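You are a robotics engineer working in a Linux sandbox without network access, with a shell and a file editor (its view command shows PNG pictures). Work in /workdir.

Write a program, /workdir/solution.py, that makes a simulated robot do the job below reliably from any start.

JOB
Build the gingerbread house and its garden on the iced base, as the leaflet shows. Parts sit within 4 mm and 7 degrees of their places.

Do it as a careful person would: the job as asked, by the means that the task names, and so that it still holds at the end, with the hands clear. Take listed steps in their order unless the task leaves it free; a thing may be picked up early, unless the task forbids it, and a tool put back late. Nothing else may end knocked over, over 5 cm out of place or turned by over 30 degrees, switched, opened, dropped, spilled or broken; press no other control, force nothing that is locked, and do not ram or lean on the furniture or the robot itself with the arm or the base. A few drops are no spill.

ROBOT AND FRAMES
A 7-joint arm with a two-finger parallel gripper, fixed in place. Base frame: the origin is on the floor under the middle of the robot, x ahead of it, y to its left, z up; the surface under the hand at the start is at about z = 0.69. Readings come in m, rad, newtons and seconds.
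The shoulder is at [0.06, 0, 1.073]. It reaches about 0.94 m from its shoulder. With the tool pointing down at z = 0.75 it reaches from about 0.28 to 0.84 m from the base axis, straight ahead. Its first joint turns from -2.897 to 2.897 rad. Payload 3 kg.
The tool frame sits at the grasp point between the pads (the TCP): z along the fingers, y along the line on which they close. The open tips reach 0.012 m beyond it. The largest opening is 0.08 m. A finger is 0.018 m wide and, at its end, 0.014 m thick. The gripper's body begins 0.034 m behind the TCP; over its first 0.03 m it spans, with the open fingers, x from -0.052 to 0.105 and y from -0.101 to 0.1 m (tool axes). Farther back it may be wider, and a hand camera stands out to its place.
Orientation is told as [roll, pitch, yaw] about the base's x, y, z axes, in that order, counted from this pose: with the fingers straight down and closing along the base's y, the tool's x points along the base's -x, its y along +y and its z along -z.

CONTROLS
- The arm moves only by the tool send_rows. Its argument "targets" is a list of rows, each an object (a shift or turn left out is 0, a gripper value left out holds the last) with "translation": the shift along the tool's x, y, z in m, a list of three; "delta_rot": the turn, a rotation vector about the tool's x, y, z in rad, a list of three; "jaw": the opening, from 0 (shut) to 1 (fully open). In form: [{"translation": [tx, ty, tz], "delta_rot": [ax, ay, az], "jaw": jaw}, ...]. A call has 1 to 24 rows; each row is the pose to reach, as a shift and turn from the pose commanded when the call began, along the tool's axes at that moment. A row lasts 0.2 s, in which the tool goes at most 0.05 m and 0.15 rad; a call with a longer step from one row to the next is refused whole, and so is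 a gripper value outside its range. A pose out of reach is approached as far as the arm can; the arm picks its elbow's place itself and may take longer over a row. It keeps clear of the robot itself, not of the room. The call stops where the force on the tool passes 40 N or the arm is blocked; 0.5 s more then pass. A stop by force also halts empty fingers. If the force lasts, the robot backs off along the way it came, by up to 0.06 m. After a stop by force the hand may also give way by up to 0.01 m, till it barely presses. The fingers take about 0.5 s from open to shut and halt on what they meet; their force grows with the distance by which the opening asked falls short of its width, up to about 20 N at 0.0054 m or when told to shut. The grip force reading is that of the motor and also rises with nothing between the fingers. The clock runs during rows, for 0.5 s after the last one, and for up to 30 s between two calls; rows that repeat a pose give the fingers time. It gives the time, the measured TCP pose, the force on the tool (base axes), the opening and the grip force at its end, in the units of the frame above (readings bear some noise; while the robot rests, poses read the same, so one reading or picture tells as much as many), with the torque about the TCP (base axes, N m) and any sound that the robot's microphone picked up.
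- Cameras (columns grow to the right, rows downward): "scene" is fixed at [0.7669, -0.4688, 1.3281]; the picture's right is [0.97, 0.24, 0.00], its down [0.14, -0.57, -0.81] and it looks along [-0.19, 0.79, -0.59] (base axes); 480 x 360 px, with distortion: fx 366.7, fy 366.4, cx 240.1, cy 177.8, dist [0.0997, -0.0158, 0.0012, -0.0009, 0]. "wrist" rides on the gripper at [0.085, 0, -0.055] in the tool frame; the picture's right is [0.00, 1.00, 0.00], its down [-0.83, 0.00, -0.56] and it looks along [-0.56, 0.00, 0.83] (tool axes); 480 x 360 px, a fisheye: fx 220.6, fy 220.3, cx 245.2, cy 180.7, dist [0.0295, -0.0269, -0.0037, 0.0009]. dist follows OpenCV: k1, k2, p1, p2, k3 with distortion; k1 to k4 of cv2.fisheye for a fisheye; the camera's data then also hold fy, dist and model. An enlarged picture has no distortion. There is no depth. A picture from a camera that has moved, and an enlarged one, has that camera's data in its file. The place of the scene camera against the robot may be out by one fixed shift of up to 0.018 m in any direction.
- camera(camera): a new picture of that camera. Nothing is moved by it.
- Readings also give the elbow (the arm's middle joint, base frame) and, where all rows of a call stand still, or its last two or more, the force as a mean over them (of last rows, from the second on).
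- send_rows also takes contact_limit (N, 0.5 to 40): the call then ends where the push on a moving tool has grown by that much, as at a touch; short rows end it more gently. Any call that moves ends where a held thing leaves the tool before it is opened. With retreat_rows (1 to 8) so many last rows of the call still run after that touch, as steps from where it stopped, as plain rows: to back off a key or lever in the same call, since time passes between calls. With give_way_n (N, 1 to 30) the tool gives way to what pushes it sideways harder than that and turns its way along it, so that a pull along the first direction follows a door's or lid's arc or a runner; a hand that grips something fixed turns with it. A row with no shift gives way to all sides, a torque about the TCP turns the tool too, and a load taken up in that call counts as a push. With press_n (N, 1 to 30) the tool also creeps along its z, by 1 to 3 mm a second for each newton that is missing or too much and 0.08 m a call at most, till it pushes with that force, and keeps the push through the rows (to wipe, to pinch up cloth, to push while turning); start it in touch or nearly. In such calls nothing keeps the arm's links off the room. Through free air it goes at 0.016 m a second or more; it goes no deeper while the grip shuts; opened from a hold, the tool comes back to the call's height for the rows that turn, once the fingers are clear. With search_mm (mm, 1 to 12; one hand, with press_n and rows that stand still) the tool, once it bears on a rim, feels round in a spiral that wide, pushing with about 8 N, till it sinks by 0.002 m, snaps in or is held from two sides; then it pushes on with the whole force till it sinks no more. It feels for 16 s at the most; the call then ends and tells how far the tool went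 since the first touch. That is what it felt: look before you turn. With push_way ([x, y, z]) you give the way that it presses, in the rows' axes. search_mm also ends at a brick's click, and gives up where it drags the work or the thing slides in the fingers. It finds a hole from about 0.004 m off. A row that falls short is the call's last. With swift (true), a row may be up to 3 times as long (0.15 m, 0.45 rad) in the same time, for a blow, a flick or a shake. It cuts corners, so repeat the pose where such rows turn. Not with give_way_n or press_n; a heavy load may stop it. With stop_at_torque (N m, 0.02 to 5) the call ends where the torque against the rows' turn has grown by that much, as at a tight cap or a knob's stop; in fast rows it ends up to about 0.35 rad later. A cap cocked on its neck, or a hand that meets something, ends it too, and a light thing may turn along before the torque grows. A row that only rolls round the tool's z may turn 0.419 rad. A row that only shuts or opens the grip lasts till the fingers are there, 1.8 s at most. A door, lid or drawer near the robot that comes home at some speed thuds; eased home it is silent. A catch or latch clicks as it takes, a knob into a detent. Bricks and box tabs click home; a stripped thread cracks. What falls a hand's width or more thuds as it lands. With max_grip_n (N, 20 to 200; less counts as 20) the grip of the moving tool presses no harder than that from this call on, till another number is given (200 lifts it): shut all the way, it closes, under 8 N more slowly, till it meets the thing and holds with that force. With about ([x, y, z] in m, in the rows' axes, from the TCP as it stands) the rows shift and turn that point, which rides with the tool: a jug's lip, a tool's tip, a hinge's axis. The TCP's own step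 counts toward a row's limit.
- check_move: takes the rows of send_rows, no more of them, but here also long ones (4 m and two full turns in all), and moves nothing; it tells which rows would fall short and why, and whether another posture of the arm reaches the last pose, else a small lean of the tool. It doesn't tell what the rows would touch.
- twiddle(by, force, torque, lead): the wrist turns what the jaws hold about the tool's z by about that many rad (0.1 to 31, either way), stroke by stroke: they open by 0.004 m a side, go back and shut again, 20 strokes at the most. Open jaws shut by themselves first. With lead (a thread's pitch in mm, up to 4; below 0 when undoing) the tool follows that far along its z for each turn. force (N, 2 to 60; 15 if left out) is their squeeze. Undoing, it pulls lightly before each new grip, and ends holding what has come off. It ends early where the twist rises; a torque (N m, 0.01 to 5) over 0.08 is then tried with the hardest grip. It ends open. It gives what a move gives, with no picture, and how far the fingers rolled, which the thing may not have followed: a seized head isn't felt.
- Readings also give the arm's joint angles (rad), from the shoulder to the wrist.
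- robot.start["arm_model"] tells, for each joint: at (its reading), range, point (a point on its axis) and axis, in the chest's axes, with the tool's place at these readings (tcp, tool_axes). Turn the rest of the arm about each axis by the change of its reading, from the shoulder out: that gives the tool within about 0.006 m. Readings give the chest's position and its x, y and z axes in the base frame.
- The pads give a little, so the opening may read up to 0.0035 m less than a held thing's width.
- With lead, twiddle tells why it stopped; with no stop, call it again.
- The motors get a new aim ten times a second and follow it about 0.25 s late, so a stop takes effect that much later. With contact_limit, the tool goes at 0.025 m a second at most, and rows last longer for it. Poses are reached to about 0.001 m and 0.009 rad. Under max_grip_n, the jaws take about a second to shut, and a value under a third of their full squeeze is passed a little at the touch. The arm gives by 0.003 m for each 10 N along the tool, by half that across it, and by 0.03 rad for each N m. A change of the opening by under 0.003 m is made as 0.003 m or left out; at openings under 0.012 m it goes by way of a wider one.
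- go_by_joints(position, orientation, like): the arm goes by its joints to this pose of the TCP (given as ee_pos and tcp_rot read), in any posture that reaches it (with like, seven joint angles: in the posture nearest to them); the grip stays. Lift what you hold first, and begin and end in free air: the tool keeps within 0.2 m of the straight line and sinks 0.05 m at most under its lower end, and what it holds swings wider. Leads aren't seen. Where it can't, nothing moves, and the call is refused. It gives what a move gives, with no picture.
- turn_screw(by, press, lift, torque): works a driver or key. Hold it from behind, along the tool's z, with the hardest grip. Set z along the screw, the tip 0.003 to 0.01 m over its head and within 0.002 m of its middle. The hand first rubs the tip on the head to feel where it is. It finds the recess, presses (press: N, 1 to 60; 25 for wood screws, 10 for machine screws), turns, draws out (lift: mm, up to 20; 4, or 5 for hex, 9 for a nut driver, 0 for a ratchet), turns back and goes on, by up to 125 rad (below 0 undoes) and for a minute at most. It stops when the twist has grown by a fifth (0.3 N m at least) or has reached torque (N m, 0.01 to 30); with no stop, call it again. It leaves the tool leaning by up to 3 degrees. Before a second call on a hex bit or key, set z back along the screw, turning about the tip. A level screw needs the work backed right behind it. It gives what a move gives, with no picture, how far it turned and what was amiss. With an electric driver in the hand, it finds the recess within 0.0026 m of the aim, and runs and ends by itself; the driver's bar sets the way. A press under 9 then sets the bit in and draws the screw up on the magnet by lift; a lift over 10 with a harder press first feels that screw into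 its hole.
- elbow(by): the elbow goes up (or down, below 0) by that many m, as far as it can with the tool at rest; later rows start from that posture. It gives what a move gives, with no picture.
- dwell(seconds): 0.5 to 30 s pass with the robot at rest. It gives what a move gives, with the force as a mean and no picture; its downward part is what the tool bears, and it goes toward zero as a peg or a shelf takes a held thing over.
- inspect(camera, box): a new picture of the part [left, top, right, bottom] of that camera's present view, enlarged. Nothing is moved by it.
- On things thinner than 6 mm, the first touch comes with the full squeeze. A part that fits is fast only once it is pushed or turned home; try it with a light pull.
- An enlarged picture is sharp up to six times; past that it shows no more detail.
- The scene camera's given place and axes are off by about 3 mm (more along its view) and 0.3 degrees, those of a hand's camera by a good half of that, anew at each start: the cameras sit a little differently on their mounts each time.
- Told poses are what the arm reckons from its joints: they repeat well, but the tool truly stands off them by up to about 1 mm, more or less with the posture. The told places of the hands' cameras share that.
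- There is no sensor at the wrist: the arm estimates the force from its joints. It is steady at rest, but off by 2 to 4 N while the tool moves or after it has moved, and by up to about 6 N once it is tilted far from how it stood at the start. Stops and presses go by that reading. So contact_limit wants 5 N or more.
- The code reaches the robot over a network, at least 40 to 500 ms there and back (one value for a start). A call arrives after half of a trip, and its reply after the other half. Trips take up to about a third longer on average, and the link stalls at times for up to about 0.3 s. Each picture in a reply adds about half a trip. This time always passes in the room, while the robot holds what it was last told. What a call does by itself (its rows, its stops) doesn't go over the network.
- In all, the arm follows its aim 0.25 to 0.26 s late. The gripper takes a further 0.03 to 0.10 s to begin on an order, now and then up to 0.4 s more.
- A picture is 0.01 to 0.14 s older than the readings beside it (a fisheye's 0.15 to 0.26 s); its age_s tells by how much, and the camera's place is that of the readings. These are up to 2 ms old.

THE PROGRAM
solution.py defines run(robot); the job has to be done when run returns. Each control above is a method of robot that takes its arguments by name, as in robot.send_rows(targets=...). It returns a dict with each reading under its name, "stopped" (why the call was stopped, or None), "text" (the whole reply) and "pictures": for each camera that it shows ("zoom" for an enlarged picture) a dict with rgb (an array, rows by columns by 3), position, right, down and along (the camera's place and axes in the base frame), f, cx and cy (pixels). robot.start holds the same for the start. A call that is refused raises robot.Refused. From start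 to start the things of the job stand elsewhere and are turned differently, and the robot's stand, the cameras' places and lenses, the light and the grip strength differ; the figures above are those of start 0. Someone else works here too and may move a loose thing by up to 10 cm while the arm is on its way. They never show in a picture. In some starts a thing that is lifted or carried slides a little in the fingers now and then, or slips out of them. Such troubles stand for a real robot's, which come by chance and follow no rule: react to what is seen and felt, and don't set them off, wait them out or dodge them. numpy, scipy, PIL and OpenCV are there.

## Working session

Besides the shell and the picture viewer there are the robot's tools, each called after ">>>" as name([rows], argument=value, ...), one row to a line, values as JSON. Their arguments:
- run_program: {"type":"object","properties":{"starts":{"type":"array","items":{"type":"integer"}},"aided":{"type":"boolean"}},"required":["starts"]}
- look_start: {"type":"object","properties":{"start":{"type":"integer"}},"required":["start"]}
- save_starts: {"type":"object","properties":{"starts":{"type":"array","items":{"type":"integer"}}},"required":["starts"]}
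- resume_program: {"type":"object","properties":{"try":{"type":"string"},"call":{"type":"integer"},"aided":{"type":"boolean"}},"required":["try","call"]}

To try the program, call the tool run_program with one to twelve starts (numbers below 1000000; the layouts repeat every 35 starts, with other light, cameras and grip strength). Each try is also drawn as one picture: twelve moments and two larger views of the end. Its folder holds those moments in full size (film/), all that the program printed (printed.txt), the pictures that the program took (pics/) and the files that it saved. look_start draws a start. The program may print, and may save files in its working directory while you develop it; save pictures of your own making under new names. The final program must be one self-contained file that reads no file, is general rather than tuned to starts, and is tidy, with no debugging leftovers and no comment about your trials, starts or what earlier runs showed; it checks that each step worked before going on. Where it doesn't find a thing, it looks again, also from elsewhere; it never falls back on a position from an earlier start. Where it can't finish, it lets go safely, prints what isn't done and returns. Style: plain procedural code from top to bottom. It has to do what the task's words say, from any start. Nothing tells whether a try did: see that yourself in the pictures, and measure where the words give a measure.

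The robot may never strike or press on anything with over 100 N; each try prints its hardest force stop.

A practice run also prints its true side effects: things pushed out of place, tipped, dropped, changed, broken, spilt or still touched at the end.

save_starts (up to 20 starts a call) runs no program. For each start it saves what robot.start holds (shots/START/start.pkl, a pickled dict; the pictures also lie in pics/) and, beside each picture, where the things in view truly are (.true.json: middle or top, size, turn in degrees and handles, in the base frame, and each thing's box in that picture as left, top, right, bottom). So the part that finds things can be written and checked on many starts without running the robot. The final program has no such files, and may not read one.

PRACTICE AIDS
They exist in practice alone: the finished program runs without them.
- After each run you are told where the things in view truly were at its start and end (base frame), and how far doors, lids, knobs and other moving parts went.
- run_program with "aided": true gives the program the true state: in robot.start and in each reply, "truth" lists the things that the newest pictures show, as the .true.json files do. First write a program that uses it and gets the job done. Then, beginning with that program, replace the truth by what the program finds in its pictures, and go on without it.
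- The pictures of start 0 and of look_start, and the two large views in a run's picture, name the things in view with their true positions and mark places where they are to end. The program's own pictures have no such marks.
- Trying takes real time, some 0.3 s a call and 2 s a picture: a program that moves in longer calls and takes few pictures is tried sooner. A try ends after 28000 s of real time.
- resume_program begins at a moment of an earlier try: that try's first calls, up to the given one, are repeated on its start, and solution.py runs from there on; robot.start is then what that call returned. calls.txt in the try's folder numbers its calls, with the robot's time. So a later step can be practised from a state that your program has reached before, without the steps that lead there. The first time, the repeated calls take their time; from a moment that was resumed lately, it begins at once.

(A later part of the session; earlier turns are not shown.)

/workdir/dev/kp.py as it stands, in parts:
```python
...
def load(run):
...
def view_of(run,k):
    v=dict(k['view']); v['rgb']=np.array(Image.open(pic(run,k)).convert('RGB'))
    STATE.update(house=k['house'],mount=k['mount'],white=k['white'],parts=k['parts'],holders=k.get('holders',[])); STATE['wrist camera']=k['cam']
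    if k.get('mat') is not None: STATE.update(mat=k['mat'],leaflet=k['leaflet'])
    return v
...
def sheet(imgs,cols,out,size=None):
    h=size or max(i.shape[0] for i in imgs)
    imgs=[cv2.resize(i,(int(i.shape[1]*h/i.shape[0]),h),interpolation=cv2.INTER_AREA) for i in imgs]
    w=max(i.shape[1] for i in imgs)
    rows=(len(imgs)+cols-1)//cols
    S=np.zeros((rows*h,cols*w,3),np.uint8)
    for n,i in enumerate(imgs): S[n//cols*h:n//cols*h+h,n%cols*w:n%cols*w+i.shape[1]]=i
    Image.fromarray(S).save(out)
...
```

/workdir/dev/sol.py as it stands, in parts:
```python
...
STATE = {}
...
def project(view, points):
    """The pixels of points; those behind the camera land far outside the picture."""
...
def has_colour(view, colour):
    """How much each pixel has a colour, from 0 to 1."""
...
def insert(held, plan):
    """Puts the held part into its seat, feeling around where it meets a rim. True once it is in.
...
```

```bash
cd /workdir; cat src/g_job.py; cat dev/tail_log.py dev/tail_drop.py
```

```text
# ---------------------------------------------------------------- looking

def spots_over_mat(offset):
    """Spots for pictures of the whole mat: along its front, and back over its middle with the hand turned."""
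    house, row = STATE['house'], np.array([-330, -210, -90, 90, 210, 330]) + offset
    spots = [spot_of(house @ pose_of([x, -110 - offset, 250, 90, -5, 0])) for x in row]
    for x in row[::-1]:
        point = apply(house, [x, -30 - offset, 0])
        spots.append(min((viewpoint(point, heading(house) + yaw, 15, 290, 19) for yaw in (0, 180)),
                         key=lambda spot: effort(spot) + abs(spot[3] - spots[-1][3]) / 60))
    return spots


def spots_around(point):
    """Spots for pictures of a place on the mat, from above and from three sides."""
    point = np.r_[point[:2], STATE['house'][2, 3]]
    return [viewpoint(point, bearing(point) + swing, tilt, 290, 19)
            for swing, tilt in ((-70, -10), (0, 15), (0, -10), (110, -10), (110, 35))]


def survey(spots, wanted, fallen):
    """Takes pictures from the spots and looks in them for the wanted parts."""
    views = []
    for spot in spots:
        if reachable(spot) and travel(spot, 80):
            views.append(photo())
            keep('survey', views[-1])
    if views:
        search(views, wanted, fallen)


def pictures_of(part, yaw, angles, count):
    """Yields up to so many close pictures of a part, each at a swing of the hand from the yaw and at a slant."""
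    for swing, slant in angles:
        spot = spot_above(part, yaw + swing, (130, 160, 200, 250), slant) if count else None
        if spot is not None and travel(spot, 80):
            count -= 1
            yield close_up(box_around(part, 15 if part['fallen'] else 5))


def level(part):
    """Takes a fallen part that is measured to rest nearly level on the mat or the icing to rest just so."""
    pose, tolerance = part['pose'], .08
    if part['kind'] in ROUND:
        pose, tolerance = pose @ turn('z', np.degrees(np.arctan2(-pose[2, 0], pose[2, 1]))), .08 + .2 * (pose[2, 2] > .9)
    if part['kind'] == 'ridge stick':
        pose = pose @ shift(0, 0, 8) @ turn('x', np.degrees(np.arctan2(-pose[2, 1], pose[2, 2]))) @ shift(0, 0, -8)
    axis, middle = abs(pose[2, :3]).argmax(), shift(*skin_of(part).mean(0))
    tilt = np.cross(pose[:3, axis] * np.sign(pose[2, axis]), (0, 0, 1))
    part['pose'] = pose
    if norm(tilt) < tolerance:
        part['pose'] = middle @ nudge([0, 0, 0, *1000 * tilt]) @ inv(middle) @ pose
        above = min(skin_of(part)[:, 2].min() - STATE['house'][2, 3] - np.array([MAT, 0]), key=abs)
        part['pose'] = shift(0, 0, -above * (abs(above) < 3.5)) @ part['pose']


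def measure_fallen(views, part):
    """Measures the pose of a part that may lie in any way. Gives the share of its outline that agrees."""
    pose, share, _ = fit_part(views, part, part['pose'], LYING, (6, 4, 2.5, 1.5, 1))
    fits = [fit_part(views, part, guess, LEANING, (4, 2.5, 1.5, 1)) for guess in likely_poses(views, part)]
    note('look', len(views), [round(share, 2)] + [round(f[1], 2) for f in fits])
    best = max(fits, key=lambda fit: fit[1], default=(pose, share))
    part['pose'], share = best[:2] if best[1] > max(share + .04, .6) else (pose, share)
    level(part)
    return share


def measure(part, yaw):
    """Measures the pose of a loose part: from above if it stands as expected, else from all sides. False if it is gone."""
    for view in [] if part['fallen'] else pictures_of(part, yaw, ((0, 0), (40, 0), (-40, 0)), 1):
        keep('look', view, kind=part['kind'], pose=part['pose'], fallen=False)
        pose, share, _ = fit_part([view], part, part['pose'], STANDING, (6, 4, 2.5, 1.5, 1))
        note('look', 1, [round(share, 2)], small(inv(part['pose']) @ pose))
        if share > .6:
            part['pose'] = pose
            return True
    part['fallen'] = True
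    views = list(pictures_of(part, yaw, ((-80, 25), (80, 25), (0, 25), (0, 0), (-40, 25), (40, 25)), 4))
    for view in views: keep('look', view, kind=part['kind'], pose=part['pose'], fallen=True)
    return len(views) > 1 and measure_fallen(views, part) > .45


def is_gone(part, view):
    """Whether a picture shows where a part should be, but not its outline."""
    _, share, shown = fit_part([view], part, part['pose'], (2, 2, 0, 0, 0, 20), (3, 2, 1.5))
    note('there', round(share, 2), shown)
    return shown > 30 and share < .4


def filled(view, part):
    """How much of a part's outline above the icing is filled with its colour in a picture."""
    faces = [np.c_[face[:, :2], face[:, 2].clip(STATE['house'][2, 3])] for face in faces_of(part)]
    body = cv2.erode(silhouette(view, faces), np.ones((3, 3))) & open_view(view)
    image = likeness(view, part['kind'], norm(skin_of(part).mean(0) - view['pose'][:3, 3]))
    return (image * body).sum() / (body.sum() + 1)


def stands(part):
    """Checks from two sides that a part is where it was put, and follows the base if that has been shifted.

    The door has no clear outline in the shadow of the gable, so it is known by its colour alone.
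    """
    views = []
    for view in pictures_of(part, spot_of(STATE['aim'])[3], ((0, 10), (-70, 30), (70, 30), (-35, 30), (35, 30)), 2):
        keep('after', view, kind=part['kind'], target=part['pose'], place=part['place'], fallen=part['fallen'])
        views.append(view)
        if len(views) == 1 and part['place'] is not None:
            follow_base(close_up(base_corners(STATE['house'])))
    if not views:
        return True
    if part['kind'] == 'door':
        note('filled', [filled(view, part) for view in views])
        return np.mean([filled(view, part) for view in views]) > .55
    slack = [2] * 3 + [0 if part['kind'] in ROUND else 40] * 3
    pose, share, shown = fit_part(views, part, part['pose'], slack, (5, 3, 2, 1.5))
    note('stands', len(views), round(share, 2), shown, round(astray(part, pose), 1))
    return shown < 30 or share > .5 and astray(part, pose) < 4


# ---------------------------------------------------------------- handling

def settle(point, target):
    """Shifts the tool until a point that rides with it is at the target."""
    for _ in range(4):
        error = target - apply(tool(), point)
        if norm(error[:2]) < .35 and norm(error) < .9:
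            break
        go(moved(spot_of(STATE['aim']), error))


def holds(plan):
    return abs(opening() + 1 - plan['width']) < 2.5 + plan['width'] / 20


def let_go(plan):
    set_jaws(gap_for(plan['width']), 2)
    go(spot_of(STATE['aim'] @ shift(0, 0, -BACK_OFF)), stride=8)


def pick_up(part, plan):
    """Takes a part and lifts it clear of its holder. Gives its pose in the hand, or None."""
    hand = plan['source'] @ plan['grasp']
    if not travel(spot_of(hand @ shift(0, 0, -BACK_OFF)), gap_for(plan['width'])):
        return None
    view = close_up(box_around(part))
    keep('pregrasp', view, kind=part['kind'], pose=part['pose'])
    if is_gone(part, view):
        return None
    if go(spot_of(hand), stride=4, contact_limit=8):
        settle(np.zeros(3), hand[:3, 3])
    else:
        go_up(1)
    error = inv(hand) @ tool()
    if norm(error[:3, 3]) < 3.5:
        swing = np.degrees(np.arctan2(error[0, 2], error[2, 2]))
        held = inv(plan['grasp'] @ shift(error[0, 3], 0, error[2, 3]) @ turn('y', swing))
        set_jaws(0, 3, max_grip_n=20)
        note('grip', small(error), opening(), STATE['reading']['joint angles'])
        keep('gripped', close_up(box_around({'kind': part['kind'], 'pose': tool() @ held}, 12)), kind=part['kind'], held=held)
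        part['missed'] = [] if holds(plan) or not part['fallen'] else part.get('missed', []) + [plan['family']]
        if holds(plan) and go_up(20, stride=4) and holds(plan):
            return held
    note('PICK FAILED', small(error), opening())
    let_go(plan)
    return None


def drag(part):
    """Drags a lying part that leaves no room for the fingers into the open, pressing lightly on its top."""
    spots = workable_drag(part)
    part['stuck'] = spots is None
    if spots is not None and travel(moved(spots[0], (0, 0, 15)), 0):
        go(moved(spots[0], (0, 0, -4)), stride=2, contact_limit=6)
        start = tool()
        go(*[at_height(spot, start[2, 3]) for spot in spots[1:]], stride=4, press_n=8, push_way=(-start[2, :3]).tolist())
        note('dragged', spots[0].round(), spots[-1].round(), spot_of(tool()).round(), STATE['reading']['force'])
        STATE['aim'], part['pose'] = tool(), shift(0, 0, start[2, 3] - tool()[2, 3]) @ tool() @ inv(start) @ part['pose']
        go_up(25, stride=6)


def lower(held, plan, offset, start):
    """Lowers the held part into its seat from a height, a little to one side. Gives the height that it reaches."""
    foot, target = held[:3, 3], plan['pose'] @ plan['spin']
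    seat, aside = target[:3, 3], apply(turn('z', heading(plan['pose'] @ EDGES) - 90), [*offset, 0])

    def height():
        return apply(tool(), foot)[2] - seat[2]

    if go_up(start - height(), stride=3, contact_limit=7):
        go(moved(spot_of(target @ inv(held)), aside + [0, 0, start]), stride=3)
        settle(foot, seat + aside + [0, 0, start])
        go_up(plan['seating'][2] - height(), stride=1.2, contact_limit=7)
    note('lower', offset, (apply(tool(), foot) - seat).round(1), bool(STATE['reading']['stopped']), STATE['reading']['force'], opening())
    return height()


def insert(held, plan):
    """Puts the held part into its seat, feeling around where it meets a rim. True once it is in.

    A part that has slid down in the fingers stops early too. A touch beside its slot tells by how much it has slid.
    """
    entry, caught, _ = plan['seating']
    height, slide = lower(held, plan, (0, 0), entry + 2.5), 0
    if height >= caught and holds(plan) and entry <= IN_SLOT[0]:
        height = lower(held, plan, (0, -6), height + entry + 2.5)
        slide = max(0, height - entry)
    for offset in FEELING:
        if height - slide < caught or not holds(plan):
            break
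        height = lower(held, plan, offset, height + 2.5)
    return height - slide < caught


def put_down(part, held, plan):
    """Carries the held part to its goal and puts it in, if need be after a new look at the base. True if it went in."""
    def carry(spot):
        arrived = travel(spot, None, part, held) and holds(plan)
        part['pose'] = tool() @ held
        return arrived

    for again in (False, True):
        if again and plan['place'] is not None:
            house, middle = STATE['house'], apply(STATE['house'], [0, -35, 0])
            if carry(viewpoint(middle, spot_of(STATE['aim'])[3], 10, 330, 24)):
                follow_base(close_up(base_corners(house)))
            plan = dict(plan, pose=STATE['house'] @ inv(house) @ plan['pose'])
        way = way_in(part['kind'], held, plan)
        if holds(plan) and carry(way[0]):
            note('carried', opening(), STATE['reading']['joint angles'])
            keep('lead', close_up(box_around(part, 12)), kind=part['kind'], held=held)
            keep('lead scene', photo('scene'), kind=part['kind'], held=held)
            if plan['place'] is not None and not again and base_shift(close_up(base_corners(STATE['house'])))[1] > 5:
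                continue
            if go(*way, stride=3, contact_limit=7) and insert(held, plan):
                part.update(pose=plan['pose'] @ plan['spin'], place=plan['place'], fallen=plan['fallen'])
                return True
            note('NOT IN')
            if holds(plan):
                go(*way[::-1], stride=6)
        if not holds(plan):
            note('LOST', STATE['reading']['time_s'], (inv(STATE['house']) @ tool())[:3, 3].round())
            break
    return False


def set_aside(part, held):
    """Lowers a held part that goes in nowhere onto a free patch, where it can be picked up anew."""
    here = spot_of(STATE['aim'])
    for patch in free_patches(part):
        point = apply(STATE['house'] @ patch, SHAPES[part['kind']]['within'].mean(0))
        spot = moved(here, point - skin_of(part).mean(0) + [0, 0, 90])
        spot[3] += bearing(spot) - bearing(here)
        if reachable(*route(here, spot, opening(), part, held)):
            travel(spot, None, part, held)
            break
    go_up(STATE['house'][2, 3] + MAT + 12 - tool()[2, 3], stride=3, contact_limit=7)
    part['pose'] = tool() @ held
    note('SET ASIDE', (inv(STATE['house']) @ tool())[:3, 3].round())


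# ---------------------------------------------------------------- the job

def choose(name, kind, place):
    """The loose part for a step: the right gable, or the one of a pair that leaves the other an easy way, too."""
    loose = [part for part in STATE['parts'] if part['kind'] == kind and part['place'] is None]
    if kind == 'gable':
        loose = [part for part in loose if (part['pink'] > .15) == (name == 'heart gable')]

    def cost(part, place):
        return next(plans(part, part['pose'], next(seats(part, place))), {'cost': 99})['cost']

    if len(loose) == 2:
        twin = next(other for other_name, other_kind, other in STEPS if other_kind == kind and other_name != name)
        return min((loose, loose[::-1]),
                   key=lambda pair: (pair[0].get('stuck', False), cost(pair[0], place) + cost(pair[1], twin)))[0]
    return loose[0] if loose else None


def find_again(kind, place, point):
    """Looks for a part that was last seen at a point: in its place, near the point, then all over the mat.

    Gives the part, or None.
    """
    known = len(STATE['parts'])
    part = {'kind': kind, 'pose': STATE['house'] @ place, 'place': None, 'fallen': True}
    if point is not None and norm((point - part['pose'][:3, 3])[:2]) < 60 and measure(part, bearing(point) + 45):
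        STATE['parts'].append(part)
    for spots in ([] if point is None else [spots_around(point)]) + [spots_over_mat(0), spots_over_mat(40)]:
        if len(STATE['parts']) == known:
            unwind()
            survey(spots, [kind], True)
    if len(STATE['parts']) > known: note('found', (inv(STATE['house']) @ STATE['parts'][-1]['pose']).round(2)[2:3, :3], (inv(STATE['house']) @ STATE['parts'][-1]['pose']).round()[:3, 3])
    return STATE['parts'][-1] if len(STATE['parts']) > known else None


def move_part(part, place):
    """One try to take a part to its place, or to where it is easier to grip. False if it is not to be seen after it."""
    first, part['stuck'] = None if part['fallen'] else workable_plan(part, place), False
    if not measure(part, spot_of(first['source'] @ first['grasp'])[3] if first else bearing(part['pose'][:3, 3]) + 45):
        return False
    plan = first and workable_plan(part, place)
    if not plan or plan['cost'] > first['cost'] + 3 or plan['place'] is None:
        unwind(always=True)
        plan = workable_plan(part, place)
    if plan is None and part['fallen']:
        drag(part)
    held = plan and pick_up(part, plan)
    if held is None:
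        return True
    back = dict(plan, pose=plan['source'], spin=np.eye(4), seating=ON_MAT if part['fallen'] else IN_HOLDER,
                place=None, fallen=part['fallen'])
    inserted = put_down(part, held, plan) or holds(plan) and put_down(part, held, back)
    if not inserted and holds(plan):
        set_aside(part, held)
    if part['place'] is not None:
        part['pose'] = STATE['house'] @ place
    let_go(plan)
    unwind()
    return inserted and (part['place'] is None or stands(part))


def do_step(name, kind, place):
    """Brings a part to its place. False if that fails."""
    part, last_seen = choose(name, kind, place), None
    for _ in range(12):
        note('=====', name, _, STATE['reading']['time_s'])
        unwind(always=True)
        if part is None:
            part = find_again(kind, place, last_seen)
            if part is None:
                return False
            part = choose(name, kind, place) if kind == 'gable' else part
        elif astray(part, STATE['house'] @ place) < 3.5:
            part.update(pose=STATE['house'] @ place, place=place, fallen=False)
        elif not move_part(part, place):
            part, last_seen, STATE['parts'] = None, part['pose'][:3, 3], others_than(part)
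        elif part.get('stuck'):
            part = choose(name, kind, place)
            if part.get('stuck'):
                return False
        if part is not None and part['place'] is not None:
            return True
    return False


def straighten(gable):
    """Sets a gable upright if a wall has tipped it in its slot, by closing the fingers on it where it should be."""
    for _ in range(2):
        unwind(always=True)
        plan = None if stands(gable) else workable_plan(gable, gable['place'])
        if plan is None:
            return
        hand = plan['source'] @ plan['grasp']
        note('STRAIGHTEN')
        if travel(spot_of(hand @ shift(0, 0, -BACK_OFF)), 38) and go(spot_of(hand), stride=4, contact_limit=8):
            set_jaws(0, 3, max_grip_n=20)
        let_go(plan)


def prepare(robot):
    """Finds the base and the parts. False if the base is not to be found."""
    STATE.update(robot=robot, reading=robot.start, parts=[], holders=[], white={},
                 mount={'wrist': np.eye(4), 'scene': np.eye(4)})
    STATE['aim'] = tool()
    STATE['wrist camera'] = inv(tool()) @ as_view(robot.start['pictures']['wrist'], 'wrist')['pose']
    house = find_base()
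    go(at_height(spot_of(STATE['aim']), max(tool()[2, 3], 980)))
    if house is None or not calibrate(house):
        return False
    survey(spots_over_mat(0), [kind for _, kind, _ in STEPS], False)
    STATE['holders'] = [{'kind': part['kind'] + ' holder', 'for': part['kind'], 'pose': part['pose']}
                        for part in STATE['parts'] if part['kind'] in HOLDERS]
    return True


def run(robot):
    left = [name for name, _, _ in STEPS]
    if prepare(robot):
        for name, kind, place in STEPS:
            if not do_step(name, kind, place):
                break
            left.remove(name)
            for part in STATE['parts']:
                if name in ('right wall', 'right tree top') and part['kind'] == 'gable':
                    straighten(part)
        travel(at_height(spot_of(STATE['aim']), max(tool()[2, 3], 950)), 80)
    print('Not done: ' + ', '.join(left) if left else 'The house and its garden are built.')


# DEV
import pickle as _pk, time as _time
np.set_printoptions(suppress=True, linewidth=200, legacy='1.25')
_T0 = _time.time()
_LAST = {}
def note(*a):
    with open('log.txt', 'a') as f: print(*a, file=f)
def small(T):
    return np.r_[T[:3, 3].round(2), (1e3 * Rotation.from_matrix(T[:3, :3]).as_rotvec()).round(0)]
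def keep(label, view, **kw):
    if view is None:
        note('no view', label); return
    v = {k: x for k, x in view.items() if k not in COLOURS and k not in ('rgb', 'open', 'pixels', 'nearness', 'free')}
    with open('keep.pkl', 'ab') as f:
        _pk.dump(dict(kw, label=label, view=v, call=_LAST['n'], truth=_LAST.get('truth'), house=STATE['house'], mount=dict(STATE['mount']), white=dict(STATE['white']),
                      cam=STATE['wrist camera'], parts=[dict(p) for p in STATE['parts']], holders=[dict(p) for p in STATE['holders']], mat=STATE.get('mat'), leaflet=STATE.get('leaflet'), time=STATE['reading']['time_s']), f)
class _Spy:
    def __init__(self, robot): self._r = robot; self.start = robot.start; self.Refused = robot.Refused; _LAST['n'] = 0
    def __getattr__(self, name):
        def call(**kw):
            _LAST['n'] += 1
            r = getattr(self._r, name)(**kw)
            if r.get('pictures'): _LAST['truth'] = r.get('truth')
            if name == 'check_move' and r.get('would fall short'): note('  #%d check:' % _LAST['n'], r['text'][18:100].replace('\n', ' '))
            if name != 'check_move' and (r.get('stopped') or 'sound' in r.get('text', '') or 'short' in r.get('text', '')):
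                note('  #%d %s:' % (_LAST['n'], name), str(r.get('stopped'))[:60], {k: v for k, v in r.items() if not k.startswith(('joints allow', 'stopped')) and k not in ('text', 'time_s', 'ee_pos', 'tcp_rot', 'force', 'ft_torque', 'width', 'grasp_force', 'joint angles', 'elbow', 'chest position', 'chest axes', 'pictures', 'truth')})
            return r
        return call
_run = run
def run(robot):
    _run(_Spy(robot))
    for i, (y, t) in enumerate(((90, 10), (0, 10))):
        s = viewpoint(apply(STATE['house'], [0, -35, 40]), heading(STATE['house']) + y, t, 260, 10)
        if reachable(s) and travel(s, 80): keep('end', close_up(np.vstack([base_corners(STATE['house']), apply(STATE['house'], [[0, 50, 120]])])))
    note('real', _time.time() - _T0, 'sim', STATE['reading']['time_s'])
# DEV: deliberate drops, to practise the recovery
_DROP = {'rows': None, 'step': None}
_travel, _do_step, _getattr = travel, do_step, _Spy.__getattr__
def travel(goal, gap=None, part=None, held=None):
    if part is not None and _DROP['step']:
        here = spot_of(STATE['aim'])
        _DROP['rows'] = int(_DROP['rng'].integers(len(cut_up([here, *route(here, goal, opening(), part, held)], 44, 7.5)) - 1))
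        _DROP['step'] = None
    return _travel(goal, gap, part, held)
def _drop_getattr(self, name):
    call = _getattr(self, name)
    def dropping(**kw):
        k = _DROP['rows']
        if name != 'send_rows' or k is None: return call(**kw)
        if k >= len(kw['targets']):
            _DROP['rows'] -= len(kw['targets']); return call(**kw)
        _DROP['rows'] = None
        call(targets=kw['targets'][:k] + [dict(r, jaw=(opening() + 4) / 80) for r in kw['targets'][k:k + 2]])
        r = call(targets=[{'jaw': 0}] * 3)
        note('DROPPED in row', k)
        return dict(r, stopped='dropped')
    return dropping
_Spy.__getattr__ = _drop_getattr
def do_step(name, kind, place):
    if kind not in CHANCE and kind != 'gable': return False
    if 'rng' not in _DROP:
        _DROP['rng'] = np.random.default_rng(int(STATE['robot'].start['pictures']['wrist']['rgb'].sum()) + SEED)
        note('mat', STATE['mat'].reshape(-1, 2).min(0), STATE['mat'].reshape(-1, 2).max(0))
    _DROP['step'] = _DROP['rng'].random() < CHANCE.get(kind, 0)
    drop = _DROP['step']
    ok = _do_step(name, kind, place)
    note('RESULT', name, 'dropped' if drop else 'plain', ok)
    return True
SEED = 0
CHANCE = {'wall': .4, 'door': .6, 'tree foot': .5, 'tree top': .5}
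```

```bash
cd /workdir; cat dev/tail_exp.py; cat dev/t34.py; cat dev/t44.py; cat dev/est.py; ls /tmp/*.pkl; cat dev/ed.py
```

```text
# DEV: grip experiments on lying parts
import os
def truth_note(tag, kind, pose):
    v = close_up(box_around({'kind': kind, 'pose': pose}, 25)); keep('lead', v, kind=kind, held=inv(tool()) @ pose)
    b = SHAPES[kind]['skin']; c = apply(pose, (b.min(0) + b.max(0)) / 2)
    ts = [t for t in _LAST['truth'] or [] if 'centre' in t and kind.split()[-1] in t['name']]
    if ts:
        t = min(ts, key=lambda t: norm(1000 * np.array(t['centre']) - c))
        note('TRUTH', tag, (pose[:3, :3].T @ (1000 * np.array(t['centre']) - c)).round(1), 'tilt', t['tilt'], 'want', round(np.degrees(np.arccos(pose[2, 2]))), 'gap', round(opening(), 1))
def topple(kind, xy):
    name, _, place = next(s for s in STEPS if s[1] == kind)
    part = choose(name, kind, place); unwind(always=True)
    plan = workable_plan(part, place); measure(part, spot_of(plan['source'] @ plan['grasp'])[3]); plan = workable_plan(part, place)
    held = pick_up(part, plan)
    goal = STATE['house'] @ shift(*xy, 14) @ turn('z', 90) @ turn('x', 20)
    spot = min((spot_of(goal @ turn('z', s) @ inv(held)) for s in (0, 180)), key=effort)
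    travel(moved(spot, (0, 0, 20)), None, part, held); go_up(-40, stride=3, contact_limit=6)
    point = (tool() @ held)[:3, 3]; set_jaws(80, 3); go_up(60)
    STATE['parts'] = others_than(part)
    return find_again(kind, place, point), place
def trial(part, place, tag, width, frame, z, tilt, depth=1.2, touch=False, x0=0):
    unwind(always=True); kind = part['kind']
    if not measure(part, bearing(part['pose'][:3, 3]) + 45):
        point = part['pose'][:3, 3]; STATE['parts'] = others_than(part); part = find_again(kind, place, point)
        measure(part, bearing(part['pose'][:3, 3]) + 45)
    truth_note('before ' + tag, kind, part['pose'])
    tip = np.abs(apply(turn('y', tilt), [(9, 0, 12), (-9, 0, 12)])[:, 0]).max()
    x = tip + depth - SHAPES[kind]['skin'][:, 1].max()
    best = None
    for spin in range(0, 360, 180):
        for side in (1, -1):
            g = frame @ pose_of([side * x, 0, z, 0, side * tilt, 0]); h = part['pose'] @ turn('z', spin) @ g
            if h[2, 2] < -.3 and abs(h[2, 1]) < .3 and (best is None or effort(spot_of(h)) < best[0]): best = effort(spot_of(h)), spin, g
    if best is None: note('EXP no way', tag); return part
    plan = dict(width=width, source=part['pose'] @ turn('z', best[1]), grasp=best[2], family=0)
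    hand = plan['source'] @ plan['grasp']; note('EXP', tag, spot_of(hand).round(), 'room', clearance(hand, gap_for(width), obstacles(part)))
    if touch:
        travel(spot_of(hand @ shift(0, 0, -BACK_OFF)), gap_for(width)); go(spot_of(hand), stride=4, contact_limit=8)
        go_up(-6, stride=1, contact_limit=5); e = tool()[2, 3] - hand[2, 3]; note('TOUCH', tilt, round(e, 2), STATE['reading']['force'])
        plan['grasp'] = inv(plan['source']) @ shift(0, 0, e + .5) @ hand; go_up(10)
    held = pick_up(part, plan)
    note('EXP RESULT', tag, held is not None)
    if held is not None:
        low = spot_of(STATE['aim']); go_up(70); truth_note('lifted ' + tag, kind, tool() @ held)
        if tilt < 80 and frame is not None:
            here = spot_of(STATE['aim']); there = here.copy(); there[4] -= 90 * np.sign(here[4])
            if reachable(there): go(there); truth_note('upright ' + tag, kind, tool() @ held); go(here)
        go(low, stride=10); go_up(-22, stride=3, contact_limit=6); part['pose'] = tool() @ held; let_go(plan)
    return part
def run(robot):
    prepare(_Spy(robot)); n = int(norm(np.array([(572,275),(498,-310),(536,240),(536,310),(499,-260)]) - STATE['house'][:2, 3], axis=1).argmin()); note(os.getcwd(), n)
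    T = {0: ('tree top', [('skirt v', 52, EDGES, 2, 90, 1.2, True), ('tip22 v', 43, EDGES, 22.3, 90), ('tip41 v', 31, EDGES, 41, 90), ('skirt 61', 52, EDGES, 2, 61), ('skirt 43', 52, EDGES, 5.3, 43)]),
         1: ('tree top', [('skirt 61 touch', 52, EDGES, 2, 61, 1.2, True), ('skirt 43 touch', 52, EDGES, 5.3, 43, 1.2, True), ('tip22 75', 43, EDGES, 21, 75), ('tip22 61 touch', 43, EDGES, 21, 61, 1.2, True), ('tip41 61 touch', 31, EDGES, 40, 61, 1.2, True)]),
         2: ('tree foot', [('skirt v', 52, EDGES, 15, 90), ('tip35 v', 43, EDGES, 35.3, 90), ('skirt 61', 52, EDGES, 15, 61), ('skirt 43', 52, EDGES, 18.3, 43), ('tip35 61 touch', 43, EDGES, 34, 61, 1.2, True)]),
         3: ('post', [('stem v', 10, FACES, 36, 90, 2.5), ('stem 43', 10, FACES, 36, 43, 2.5), ('head 43', 15, FACES, 66, 43), ('head 61', 15, FACES, 62, 61)]),
         4: ('gable', [('tab v', 67, EDGES, 2.5, 90), ('tab 45 touch', 67, EDGES, 8.5, 45, 1.2, True), ('tab 52', 67, EDGES, 8.5, 52), ('tab 38', 67, EDGES, 9, 38)])}[n % 5]
    part, place = topple(T[0], (10, -10) if T[0] != 'post' else (0, 10))
    for t in T[1]:
        if part is not None: part = trial(part, place, *t)
    note('real', _time.time() - _T0, 'sim', STATE['reading']['time_s'])
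import sys; sys.path.insert(0,'/workdir/dev')
from kp import *
ims=[]
for spec in sys.argv[2:]:
    run,lo,hi=spec.split(':')
    run='020_start'+run if '_' not in run else run
    for k in load(run):
        if int(lo)<=k['call']<=int(hi) and k['label'] in sys.argv[1].split(','):
            v=view_of(run,k); pose=v['tool']@k['held'] if 'held' in k else k.get('pose',k.get('target'))
            im=draw(v,k['kind'],pose) if k['label']!='gripped' and pose is not None else v['rgb'].copy()
            r=true_of(k,k['kind'],pose) if pose is not None else None
            if r: print(run[-2:],k['call'],k['label'],'err',r[0].round(1),'true tilt',r[1]['tilt'],'est',round(np.degrees(np.arccos(pose[2,2]))),'ny',pose[2,1].round(2))
            ims.append(label(im,run[-2:]+' '+k['label'][:4]+' %d'%k['call']))
sheet(ims,min(len(ims),5),'/tmp/a.png',270)
from kp import *
import sol,time
from est import setup,err
sol.reachable=lambda *spots: all(posture(s)[1]>-36 and 240<posture(s)[0]<717 for s in spots)
D=pickle.load(open('/tmp/fallen_sel.pkl','rb'))
M={**pickle.load(open('/tmp/meas0.pkl','rb')),**pickle.load(open('/tmp/meas1.pkl','rb'))}
def prep(i):
    d=D[i]; views,part=setup(d); part['pose']=M[i][0]; part['missed']=[]; part['fallen']=True
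    STATE['aim']=pose_of([450,100,950,0,0,0])
    if not any(p is part for p in STATE['parts']): STATE['parts']=STATE['parts']+[part]
    taken=[p['place'] for p in STATE['parts'] if p['place'] is not None]
    free=[pl for _,k,pl in STEPS if k==d['kind'] and not any(np.allclose(pl,t) for t in taken)]
    return d,part,free[0] if free else None
if __name__=='__main__':
  idx=[i for i in range(len(D)) if D[i]['truth']['tilt']>4 and M[i][1]>.45 and D[i]['truth']['tilt']<170]
  for i in idx[int(sys.argv[1])::2]:
    d,part,place=prep(i); t0=time.time(); o=[]
    if place is None: continue
    P=inv(STATE['house'])@part['pose']; c=apply(P,mid(d['kind']))
    pl=workable_plan(part,place)
    if pl is None:
        sp=workable_drag(part); o='NOTHING' if sp is None else 'drag'
    else:
        A,B=spot_of(pl['source']@pl['grasp']),spot_of(pl['pose']@pl['spin']@pl['grasp'])
        o='w%d t%d r%d>%d %s'%(pl['width'],A[4],A[5],B[4],'F' if pl['place'] is not None else ('mat' if pl['seating']==ON_MAT else 'holder'))
    print(i,d['run'][:3],d['run'][9:],d['kind'],c.round(),'up',P[2,:3].round(2),o,'%.0fs'%(time.time()-t0),flush=True)
from kp import *
import sol

def blot_of(view, part, cell):
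    """The cells of a picture that have a part's colour, those that tell anything about it, and their size in pixels."""
    distance = norm(skin_of(part).mean(0) - view['pose'][:3, 3])
    clear, size = clear_view(view, part), cell * view['f'] / distance
    coloured = likeness(view, part['kind'], distance) * clear
    clear = clear * ((coloured > .5) | (silhouette(view, [f for holder in STATE['holders'] for f in faces_of(holder)]) == 0))
    coloured, clear = (np.pad(cv2.resize(image.astype(np.float32), None, fx=1 / size, fy=1 / size, interpolation=cv2.INTER_AREA), 1) for image in (coloured, clear))
    return coloured > .2, (clear > .8) | (coloured > .2), size

def likely_poses(views, part, N=2000, K=40, C=25):
    skin, random = SHAPES[part['kind']]['skin'], np.random.default_rng(0)
    cell = max(2.5, np.ptp(skin, axis=0).max() / 22)
    points = skin[np.unique((skin / (.8 * cell)).round(), axis=0, return_index=True)[1]]
    blots = [blot_of(view, part, cell) for view in views]
    centre = skin.mean(0)

    def overlap(poses):
        body = points @ poses[:, :3, :3].transpose(0, 2, 1) + poses[:, None, :3, 3]
        x, y, z = np.moveaxis(apply(inv(STATE['house']), body), -1, 0)
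        bare = z > np.where(on_plate(x, y), -1, MAT - 2)
        common = either = 0
        for view, (blot, clear, size) in zip(views, blots):
            x, y = np.moveaxis((project(view, body) / size + 1).clip(0, np.array(blot.shape[::-1]) - 1).astype(int), -1, 0)
            cover = np.zeros((len(poses), *blot.shape), bool)
            cover[np.arange(len(poses))[:, None], y * bare, x] = True
            common, either = common + (cover & blot).sum((1, 2)), either + (cover & clear | blot).sum((1, 2))
        return common / (either + 1) * (1 - np.maximum(0, .8 - bare.mean(1)))

    def misses(point):
        return np.concatenate([(project(view, point) / size + .5 - np.argwhere(blot).mean(0)[::-1]) for view, (blot, _, size) in zip(views, blots) if blot.any()] + [(point - apply(part['pose'], centre)) / 30])
    middle = least_squares(misses, apply(part['pose'], centre), loss='soft_l1').x

    def varied(pose, count, spread):
        motions = np.tile(np.eye(4), (count, 1, 1))
        motions[:, :3, :3] = Rotation.from_rotvec(random.normal(0, spread / 25, (count, 3))).as_matrix()
        motions[:, :3, 3] = random.normal(0, spread, (count, 3))
        motions[0] = np.eye(4)
        return pose @ shift(*centre) @ motions @ shift(*-centre)

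    poses = np.tile(shift(*middle), (N, 1, 1))
    poses[:, :3, :3] = Rotation.random(N, random).as_matrix()
    poses = poses @ shift(*-centre)
    poses = [part['pose'], *poses[np.argsort(-overlap(poses))[:K]]]
    for spread in (4, 4, 3, 2, 2, 1):
        poses = [tries[overlap(tries).argmax()] for tries in (varied(pose, C, spread) for pose in poses)]
    poses = np.array(poses)
    best = []
    for pose in poses[np.argsort(-overlap(poses))]:
        if len(best) < 5 and all(astray(dict(part, pose=pose), other) > 6 for other in best):
            best.append(pose)
    return best, overlap

def setup(d):
    STATE.update(d['state']); [h.setdefault('for',h['kind'][:-7]) for h in STATE['holders']]; [p.setdefault('place',None) for p in STATE['parts']]
    cands=[p for p in STATE['parts'] if p['kind']==d['kind'] and np.allclose(p['pose'],d['pose'])]
    part=cands[0] if cands else dict(kind=d['kind'],pose=d['pose'],place=None,fallen=True)
    return [dict(v) for v in d['views']],part
def err(d,pose):
    t=d['truth']; e=norm(1000*np.array(t['centre'])-apply(pose,mid(d['kind'])))
    return e, np.degrees(np.arccos(np.clip(pose[2,2],-1,1)))-t['tilt']
/tmp/fallen.pkl
/tmp/fallen_sel.pkl
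/tmp/meas0.pkl
/tmp/meas1.pkl
/tmp/res0.pkl
/tmp/res1.pkl
/tmp/res2.pkl
/tmp/res3.pkl
def sub(path, *pairs):
    path='/workdir/src/'+path if '/' not in path else path
    path+='' if path.endswith('.py') else '.py'
    s=open(path).read()
    for a,b in pairs:
        if isinstance(a,tuple):
            assert s.count(a[0])==1,(path,a,s.count(a[0])); i=s.index(a[0]); a=s[i:s.index(a[1],i)] if a[1] else s[i:]
        assert s.count(a)==1,(path,a,s.count(a))
        s=s.replace(a,b)
    open(path,'w').write(s)
```

```bash
cd /workdir; cat dev/kp.py; cat > dev/t48.py <<'X'
from kp import *
import glob,os
for r in sorted(glob.glob('/workdir/runs/02[01]_*')):
    run=os.path.basename(r); k=load(run)[0]
    t=[t for kk in load(run)[:12] for t in (kk['truth'] or []) if 'base' in t['name']]
    print(run,k['house'][2,3].round(2), k['mount']['wrist'][:3,3].round(1), (t[0].get('centre'),t[0].get('size')) if t else None)
X
cd dev; python3 t48.py
```

```text
import pickle,sys,glob,json,numpy as np,cv2
sys.path.insert(0,'/workdir/dev')
from sol import *
from PIL import Image
def load(run):
    out=[]
    with open(f'/workdir/runs/{run}/keep.pkl','rb') as f:
        while True:
            try: out.append(pickle.load(f))
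            except EOFError: break
    for a,b in zip(out[-2::-1],out[::-1]):
        if a['call']==b['call'] and a['label']==b['label']=='look': a['back']=b.get('back',0)+1
    return out
_M={}
def pic(run,k):
    if run not in _M:
        calls=[int(l.split()[0]) for l in open(f'/workdir/runs/{run}/calls.txt') if l.split()[0].isdigit() and l.split()[3] in('camera','inspect')]
        fs=sorted([f for f in glob.glob(f'/workdir/runs/{run}/pics/*.png') if not f.split('/')[-1].startswith('000_')],key=lambda f:int(f.split('/')[-1].split('_')[0]))
        assert len(calls)==len(fs),(len(calls),len(fs))
        _M[run]=dict(zip(calls,fs))
    c=[n for n in _M[run] if n<=k['call']]; return _M[run][c[-1-k.get('back',0)]]
def view_of(run,k):
    v=dict(k['view']); v['rgb']=np.array(Image.open(pic(run,k)).convert('RGB'))
    STATE.update(house=k['house'],mount=k['mount'],white=k['white'],parts=k['parts'],holders=k.get('holders',[])); STATE['wrist camera']=k['cam']
    if k.get('mat') is not None: STATE.update(mat=k['mat'],leaflet=k['leaflet'])
    return v
def draw(v,kind,pose,col=(0,255,255),img=None):
    img=v['rgb'].copy() if img is None else img
    for f in SHAPES[kind]['faces']:
        px=project(v,apply(pose,f)).clip(-3000,3000)
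        cv2.polylines(img,[(px*16).astype(np.int32)],True,col,1,cv2.LINE_AA,4)
    return img
def sheet(imgs,cols,out,size=None):
    h=size or max(i.shape[0] for i in imgs)
    imgs=[cv2.resize(i,(int(i.shape[1]*h/i.shape[0]),h),interpolation=cv2.INTER_AREA) for i in imgs]
    w=max(i.shape[1] for i in imgs)
    rows=(len(imgs)+cols-1)//cols
    S=np.zeros((rows*h,cols*w,3),np.uint8)
    for n,i in enumerate(imgs): S[n//cols*h:n//cols*h+h,n%cols*w:n%cols*w+i.shape[1]]=i
    Image.fromarray(S).save(out)
def label(img,t):
    img=np.ascontiguousarray(img); cv2.putText(img,t,(4,20),0,.6,(0,0,0),3); cv2.putText(img,t,(4,20),0,.6,(255,255,0),1); return img
def rims(v,house,img,col=(255,0,0)):
    for p in project(v,apply(house,base_rims()[0])):
        cv2.circle(img,(int(p[0]*16),int(p[1]*16)),12,col,-1,cv2.LINE_AA,4)
    return img
NAME={'gable':'gable','wall':'house wall','door':'door','fence':'fence','tree foot':'tree foot','tree top':'tree top','roof panel':'roof','ridge stick':'stick','post':'post','red gumdrop':'red gum','yellow gumdrop':'yellow gum','purple gumdrop':'purple gum'}
def mid(kind):
    b=SHAPES[kind]['skin']; return (b.min(0)+b.max(0))/2
def true_of(k,kind,pose):
    c=apply(pose,mid(kind)); best=None
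    for t in k['truth'] or []:
        if NAME[kind] in t['name'] and 'centre' in t:
            d=1000*np.array(t['centre'])-c
            if best is None or norm(d)<norm(best[0]): best=(d,t)
    return best
020_start70 719.25 [ 1.2  0.  -1.1] None
020_start71 720.33 [-0.8  0.6  1. ] None
020_start72 720.41 [ 1.3 -1.6 -0.7] None
020_start73 719.21 [ 0.5  0.7 -0.8] None
020_start74 719.56 [-1.1 -1.  -1.8] None
020_start75 719.28 [1.1 0.9 2.4] None
020_start76 719.13 [0.3 0.2 1.1] None
020_start77 720.5 [ 1.2  1.5 -0.3] None
020_start78 719.22 [-0.3  0.5 -0.3] None
020_start79 719.55 [ 0.   0.3 -1.7] None
020_start80 719.66 [ 0.6  0.2 -0.1] None
020_start87 718.89 [ 1.8  1.8 -2.9] None
021_start105 719.49 [0.7 0.5 0.6] None
021_start106 717.94 [-0.2  0.2 -1.4] None
021_start107 719.47 [ 1.8 -0.2 -0.2] None
021_start108 719.65 [-0.8  0.  -1.6] None
021_start109 719.57 [-1.2 -0.1 -1.6] None
021_start110 719.81 [-0.7  0.8 -1.8] None
021_start111 719.36 [ 1.9 -1.3 -0. ] None
021_start112 719.42 [-0.7  1.8  1.5] None
021_start113 719.14 [ 0.5 -0.2 -3.2] None
021_start114 719.69 [2.3 1.6 1.1] None
021_start115 719.9 [-0.2 -0.5 -0.3] None
021_start116 719.11 [ 1.8 -0.9 -0.9] None
```

```bash
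cd /workdir; cat > dev/t48.py <<'X'
from kp import *
import glob,os
for r in sorted(glob.glob('/workdir/runs/02[01]_*')):
    run=os.path.basename(r); K=load(run); k=K[0]
    t=[t for kk in K[:12] for t in (kk['truth'] or []) if 'gumdrop' in t['name'] and 'centre' in t]
    print(run,k['house'][2,3].round(2), sorted({x['centre'][2] for x in t})[:3])
X
cd dev; python3 t48.py | head -30; python3 - <<'X'
import sys; sys.path.insert(0,'/workdir/dev')
from kp import *
K=load('021_start106')
print([k['label'] for k in K][:30]); print(K[3]['truth'][:3])
X
```

```text
020_start70 719.25 [0.716]
020_start71 720.33 [0.716]
020_start72 720.41 [0.716]
020_start73 719.21 [0.716]
020_start74 719.56 [0.716]
020_start75 719.28 [0.716]
020_start76 719.13 [0.716]
020_start77 720.5 [0.716]
020_start78 719.22 [0.716]
020_start79 719.55 [0.716]
020_start80 719.66 [0.716]
020_start87 718.89 [0.716]
021_start105 719.49 [0.716]
021_start106 717.94 [0.716]
021_start107 719.47 [0.716]
021_start108 719.65 [0.716]
021_start109 719.57 [0.716]
021_start110 719.81 [0.716]
021_start111 719.36 [0.716]
021_start112 719.42 [0.716]
021_start113 719.14 [0.716]
021_start114 719.69 [0.716]
021_start115 719.9 [0.716]
021_start116 719.11 [0.716]
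['survey', 'survey', 'survey', 'survey', 'survey', 'survey', 'survey', 'survey', 'survey', 'survey', 'survey', 'survey', 'look', 'pregrasp', 'gripped', 'lead', 'lead scene', 'after', 'after', 'look', 'pregrasp', 'gripped', 'lead', 'lead scene', 'after', 'after', 'look', 'pregrasp', 'gripped', 'lead']
[{'name': 'heart gable', 'centre': [0.594, 0.025, 0.762], 'size': [0.136, 0.008, 0.119], 'yaw': -90.0, 'tilt': 0, 'foot_top_z': [0.702, 0.821]}, {'name': 'window gable', 'centre': [0.519, -0.095, 0.762], 'size': [0.136, 0.008, 0.119], 'yaw': -90.0, 'tilt': 0, 'foot_top_z': [0.702, 0.821]}, {'name': 'house wall', 'centre': [0.459, 0.025, 0.736], 'size': [0.08, 0.008, 0.068], 'yaw': -90.0, 'tilt': 0, 'foot_top_z': [0.702, 0.77]}]
```

```bash
cd /workdir; for r in runs/022_*; do echo == $r; grep -E "^(EXP|TOUCH|TRUTH|grip|PICK)" $r/log.txt | cut -c1-150; python3 - <<X
import sys; sys.path.insert(0,'/workdir/dev')
from kp import *
print(load('$(basename $r)')[0]['house'][2,3])
X
done 2>&1 | grep -v "^grip" | head -90
```

```text
== runs/022_start105
TRUTH before skirt v [-0.3  0.5  0.3] tilt 90 want 90 gap 80.1
EXP skirt v [572. 257. 733. 136.  -0.   0.] room 5.196813874739746
TOUCH 90 -0.77 [-0.3, 0.3, 2.6]
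EXP RESULT skirt v True
TRUTH lifted skirt v [0.6 0.7 0.1] tilt 90 want 90 gap 50.1
TRUTH before tip22 v [-0.2  0.5  0.6] tilt 90 want 90 gap 80.1
EXP tip22 v [586. 243. 733. 135.   0.   0.] room 5.205314202366594
EXP RESULT tip22 v True
TRUTH lifted tip22 v [ 0.6 -0.1  0.8] tilt 90 want 90 gap 45.0
TRUTH before tip41 v [0.2 0.5 0.7] tilt 90 want 90 gap 80.1
EXP tip41 v [599. 230. 733. 135.   0.   0.] room 5.213866610297828
PICK FAILED [ 0.27 -0.04 -0.23 -2.    2.   -1.  ] 34.2
EXP RESULT tip41 v False
TRUTH before skirt 61 [-0.   0.5  0.8] tilt 90 want 90 gap 80.1
EXP skirt 61 [572. 257. 736. 135. -29.   0.] room 5.214194232640058
EXP RESULT skirt 61 True
TRUTH lifted skirt 61 [ 0.3 -0.1  0. ] tilt 90 want 90 gap 50.1
TRUTH upright skirt 61 [-0.3 -0.5 -0.2] tilt 0 want 0 gap 50.1
TRUTH before skirt 43 [-0.1  0.5  0. ] tilt 90 want 90 gap 80.1
EXP skirt 43 [574. 254. 735. 135. -47.   0.] room -13.114166714627459
PICK FAILED [ -1.01   0.42 -17.33  -4.     1.     2.  ] 63.9
EXP RESULT skirt 43 False
719.4718247101474
== runs/022_start106
TRUTH before skirt 61 touch [-0.3  1.9  1.4] tilt 90 want 90 gap 80.0
EXP skirt 61 touch [ 492. -328.  734.   91.  -29.    0.] room 5.33087190031214
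TOUCH 61 1.5 [-1.0, 0.4, -0.5]
EXP RESULT skirt 61 touch True
TRUTH lifted skirt 61 touch [0.  2.4 1.7] tilt 90 want 90 gap 49.9
TRUTH upright skirt 61 touch [0.4 0.2 1.3] tilt 1 want 0 gap 49.9
TRUTH before skirt 43 touch [ 0.2 -1.9  1.5] tilt 90 want 90 gap 80.0
EXP skirt 43 touch [ 491. -332.  734.   91.  -47.   -0.] room -13.114197005803021
TOUCH 43 6.29 [0.9, 0.5, -1.3]
PICK FAILED [-0.35 -0.05  0.37 -4.   -1.   -5.  ] 0.0
EXP RESULT skirt 43 touch False
TRUTH before tip22 75 [ 0.  -1.9  1.2] tilt 90 want 90 gap 80.0
EXP tip22 75 [ 491. -343.  733.  -88.   15.   -0.] room 5.164161647872509
PICK FAILED [ 0.02 -0.02 -0.65 -1.   -7.   -2.  ] 0.0
EXP RESULT tip22 75 False
TRUTH before tip22 61 touch [-0.4  1.9  1.2] tilt 90 want 90 gap 80.0
EXP tip22 61 touch [ 488. -271.  734.   92.  -29.    0.] room 5.256166785672848
TOUCH 61 1.4 [-1.4, 0.1, 1.9]
PICK FAILED [ 0.44 -0.08  0.1  -3.   -2.    1.  ] 0.0
EXP RESULT tip22 61 touch False
TRUTH before tip41 61 touch [-0.2  1.9  1.3] tilt 90 want 90 gap 80.0
EXP tip41 61 touch [ 485. -253.  734.   95.  -29.    0.] room 5.94290736506871
TOUCH 61 1.3 [1.3, -1.3, -0.5]
PICK FAILED [ 0.01 -0.12  0.57 -2.    4.    1.  ] 0.0
EXP RESULT tip41 61 touch False
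718.1454336232118
== runs/022_start107
TRUTH before skirt v [-0.1  0.4 -0.1] tilt 90 want 90 gap 80.0
EXP skirt v [548. 215. 733. -43.   0.   0.] room 5.184936775722122
EXP RESULT skirt v True
TRUTH lifted skirt v [0.4 0.1 1.3] tilt 90 want 90 gap 49.9
TRUTH before tip35 v [ 0.4 -0.4  0.2] tilt 90 want 90 gap 79.8
EXP tip35 v [563. 200. 733. 136.   0.  -0.] room 5.183415639914301
EXP RESULT tip35 v True
TRUTH lifted tip35 v [-0.1  0.8  2. ] tilt 90 want 90 gap 45.1
TRUTH before skirt 61 [0.1 0.4 0.6] tilt 90 want 90 gap 79.5
EXP skirt 61 [547. 216. 736. 136. -29.   0.] room 5.434809421039745
EXP RESULT skirt 61 True
TRUTH lifted skirt 61 [-0.6 -1.   0.4] tilt 93 want 90 gap 49.9
TRUTH upright skirt 61 [ 0.2 -0.5  0.2] tilt 3 want 0 gap 49.9
TRUTH before skirt 43 [-0.3  0.4  0.4] tilt 90 want 90 gap 79.8
EXP skirt 43 [550. 214. 736. 136. -47.   0.] room -13.114174628656883
PICK FAILED [-1.29 -0.57 -6.26  7.    2.    4.  ] 64.3
EXP RESULT skirt 43 False
TRUTH before tip35 61 touch [-0.3  0.4  0.5] tilt 90 want 90 gap 80.0
EXP tip35 61 touch [561. 203. 736. 136. -29.   0.] room 5.186707386281432
TOUCH 61 -0.48 [0.9, -0.4, 4.5]
PICK FAILED [ 0.13 -0.1  -0.3   1.   -2.   -7.  ] 0.3
EXP RESULT tip35 61 touch False
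719.6245702294353
== runs/022_start108
719.7606423395292
== runs/022_start109
719.7536298072699
```

```bash
cd /workdir/dev; cat > t49.py <<'X'
from kp import *
ims=[]
for run in ['021_start105','021_start107','021_start109','021_start112','021_start114']:
    K=[k for k in load(run) if k['label']=='after' and k['kind']=='post']
    k=K[1]; v=view_of(run,k)
    logs=np.log((cv2.GaussianBlur(v['rgb'],(0,0),.6)+8.)/(STATE['white']['wrist']+8.))
    rg=((logs[...,0]-logs[...,1])*-400).clip(0,255).astype(np.uint8)
    ims+=[v['rgb'],np.dstack([rg,(255*has_colour(v,'green')).astype(np.uint8),rg*0])]
run='022_start108'
K=[k for k in load(run) if k['label']=='survey']
for k in K[12:14]:
    v=view_of(run,k); t=[t for t in k['truth'] if 'post' in t['name'] and t.get('tilt',0)>45]
    if not t: continue
    c=project(v,1000*np.array(t[0]['centre'])).astype(int); sl=np.s_[max(0,c[1]-45):c[1]+45,max(0,c[0]-45):c[0]+45]
    logs=np.log((cv2.GaussianBlur(v['rgb'],(0,0),.6)+8.)/(STATE['white']['wrist']+8.))
    rg=((logs[...,0]-logs[...,1])*-400).clip(0,255).astype(np.uint8)
    ims+=[v['rgb'][sl],np.dstack([rg,(255*has_colour(v,'green')).astype(np.uint8),rg*0])[sl]]
sheet(ims,4,'/tmp/a.png',300)
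X
python3 t49.py
```

```text
(no output)
```

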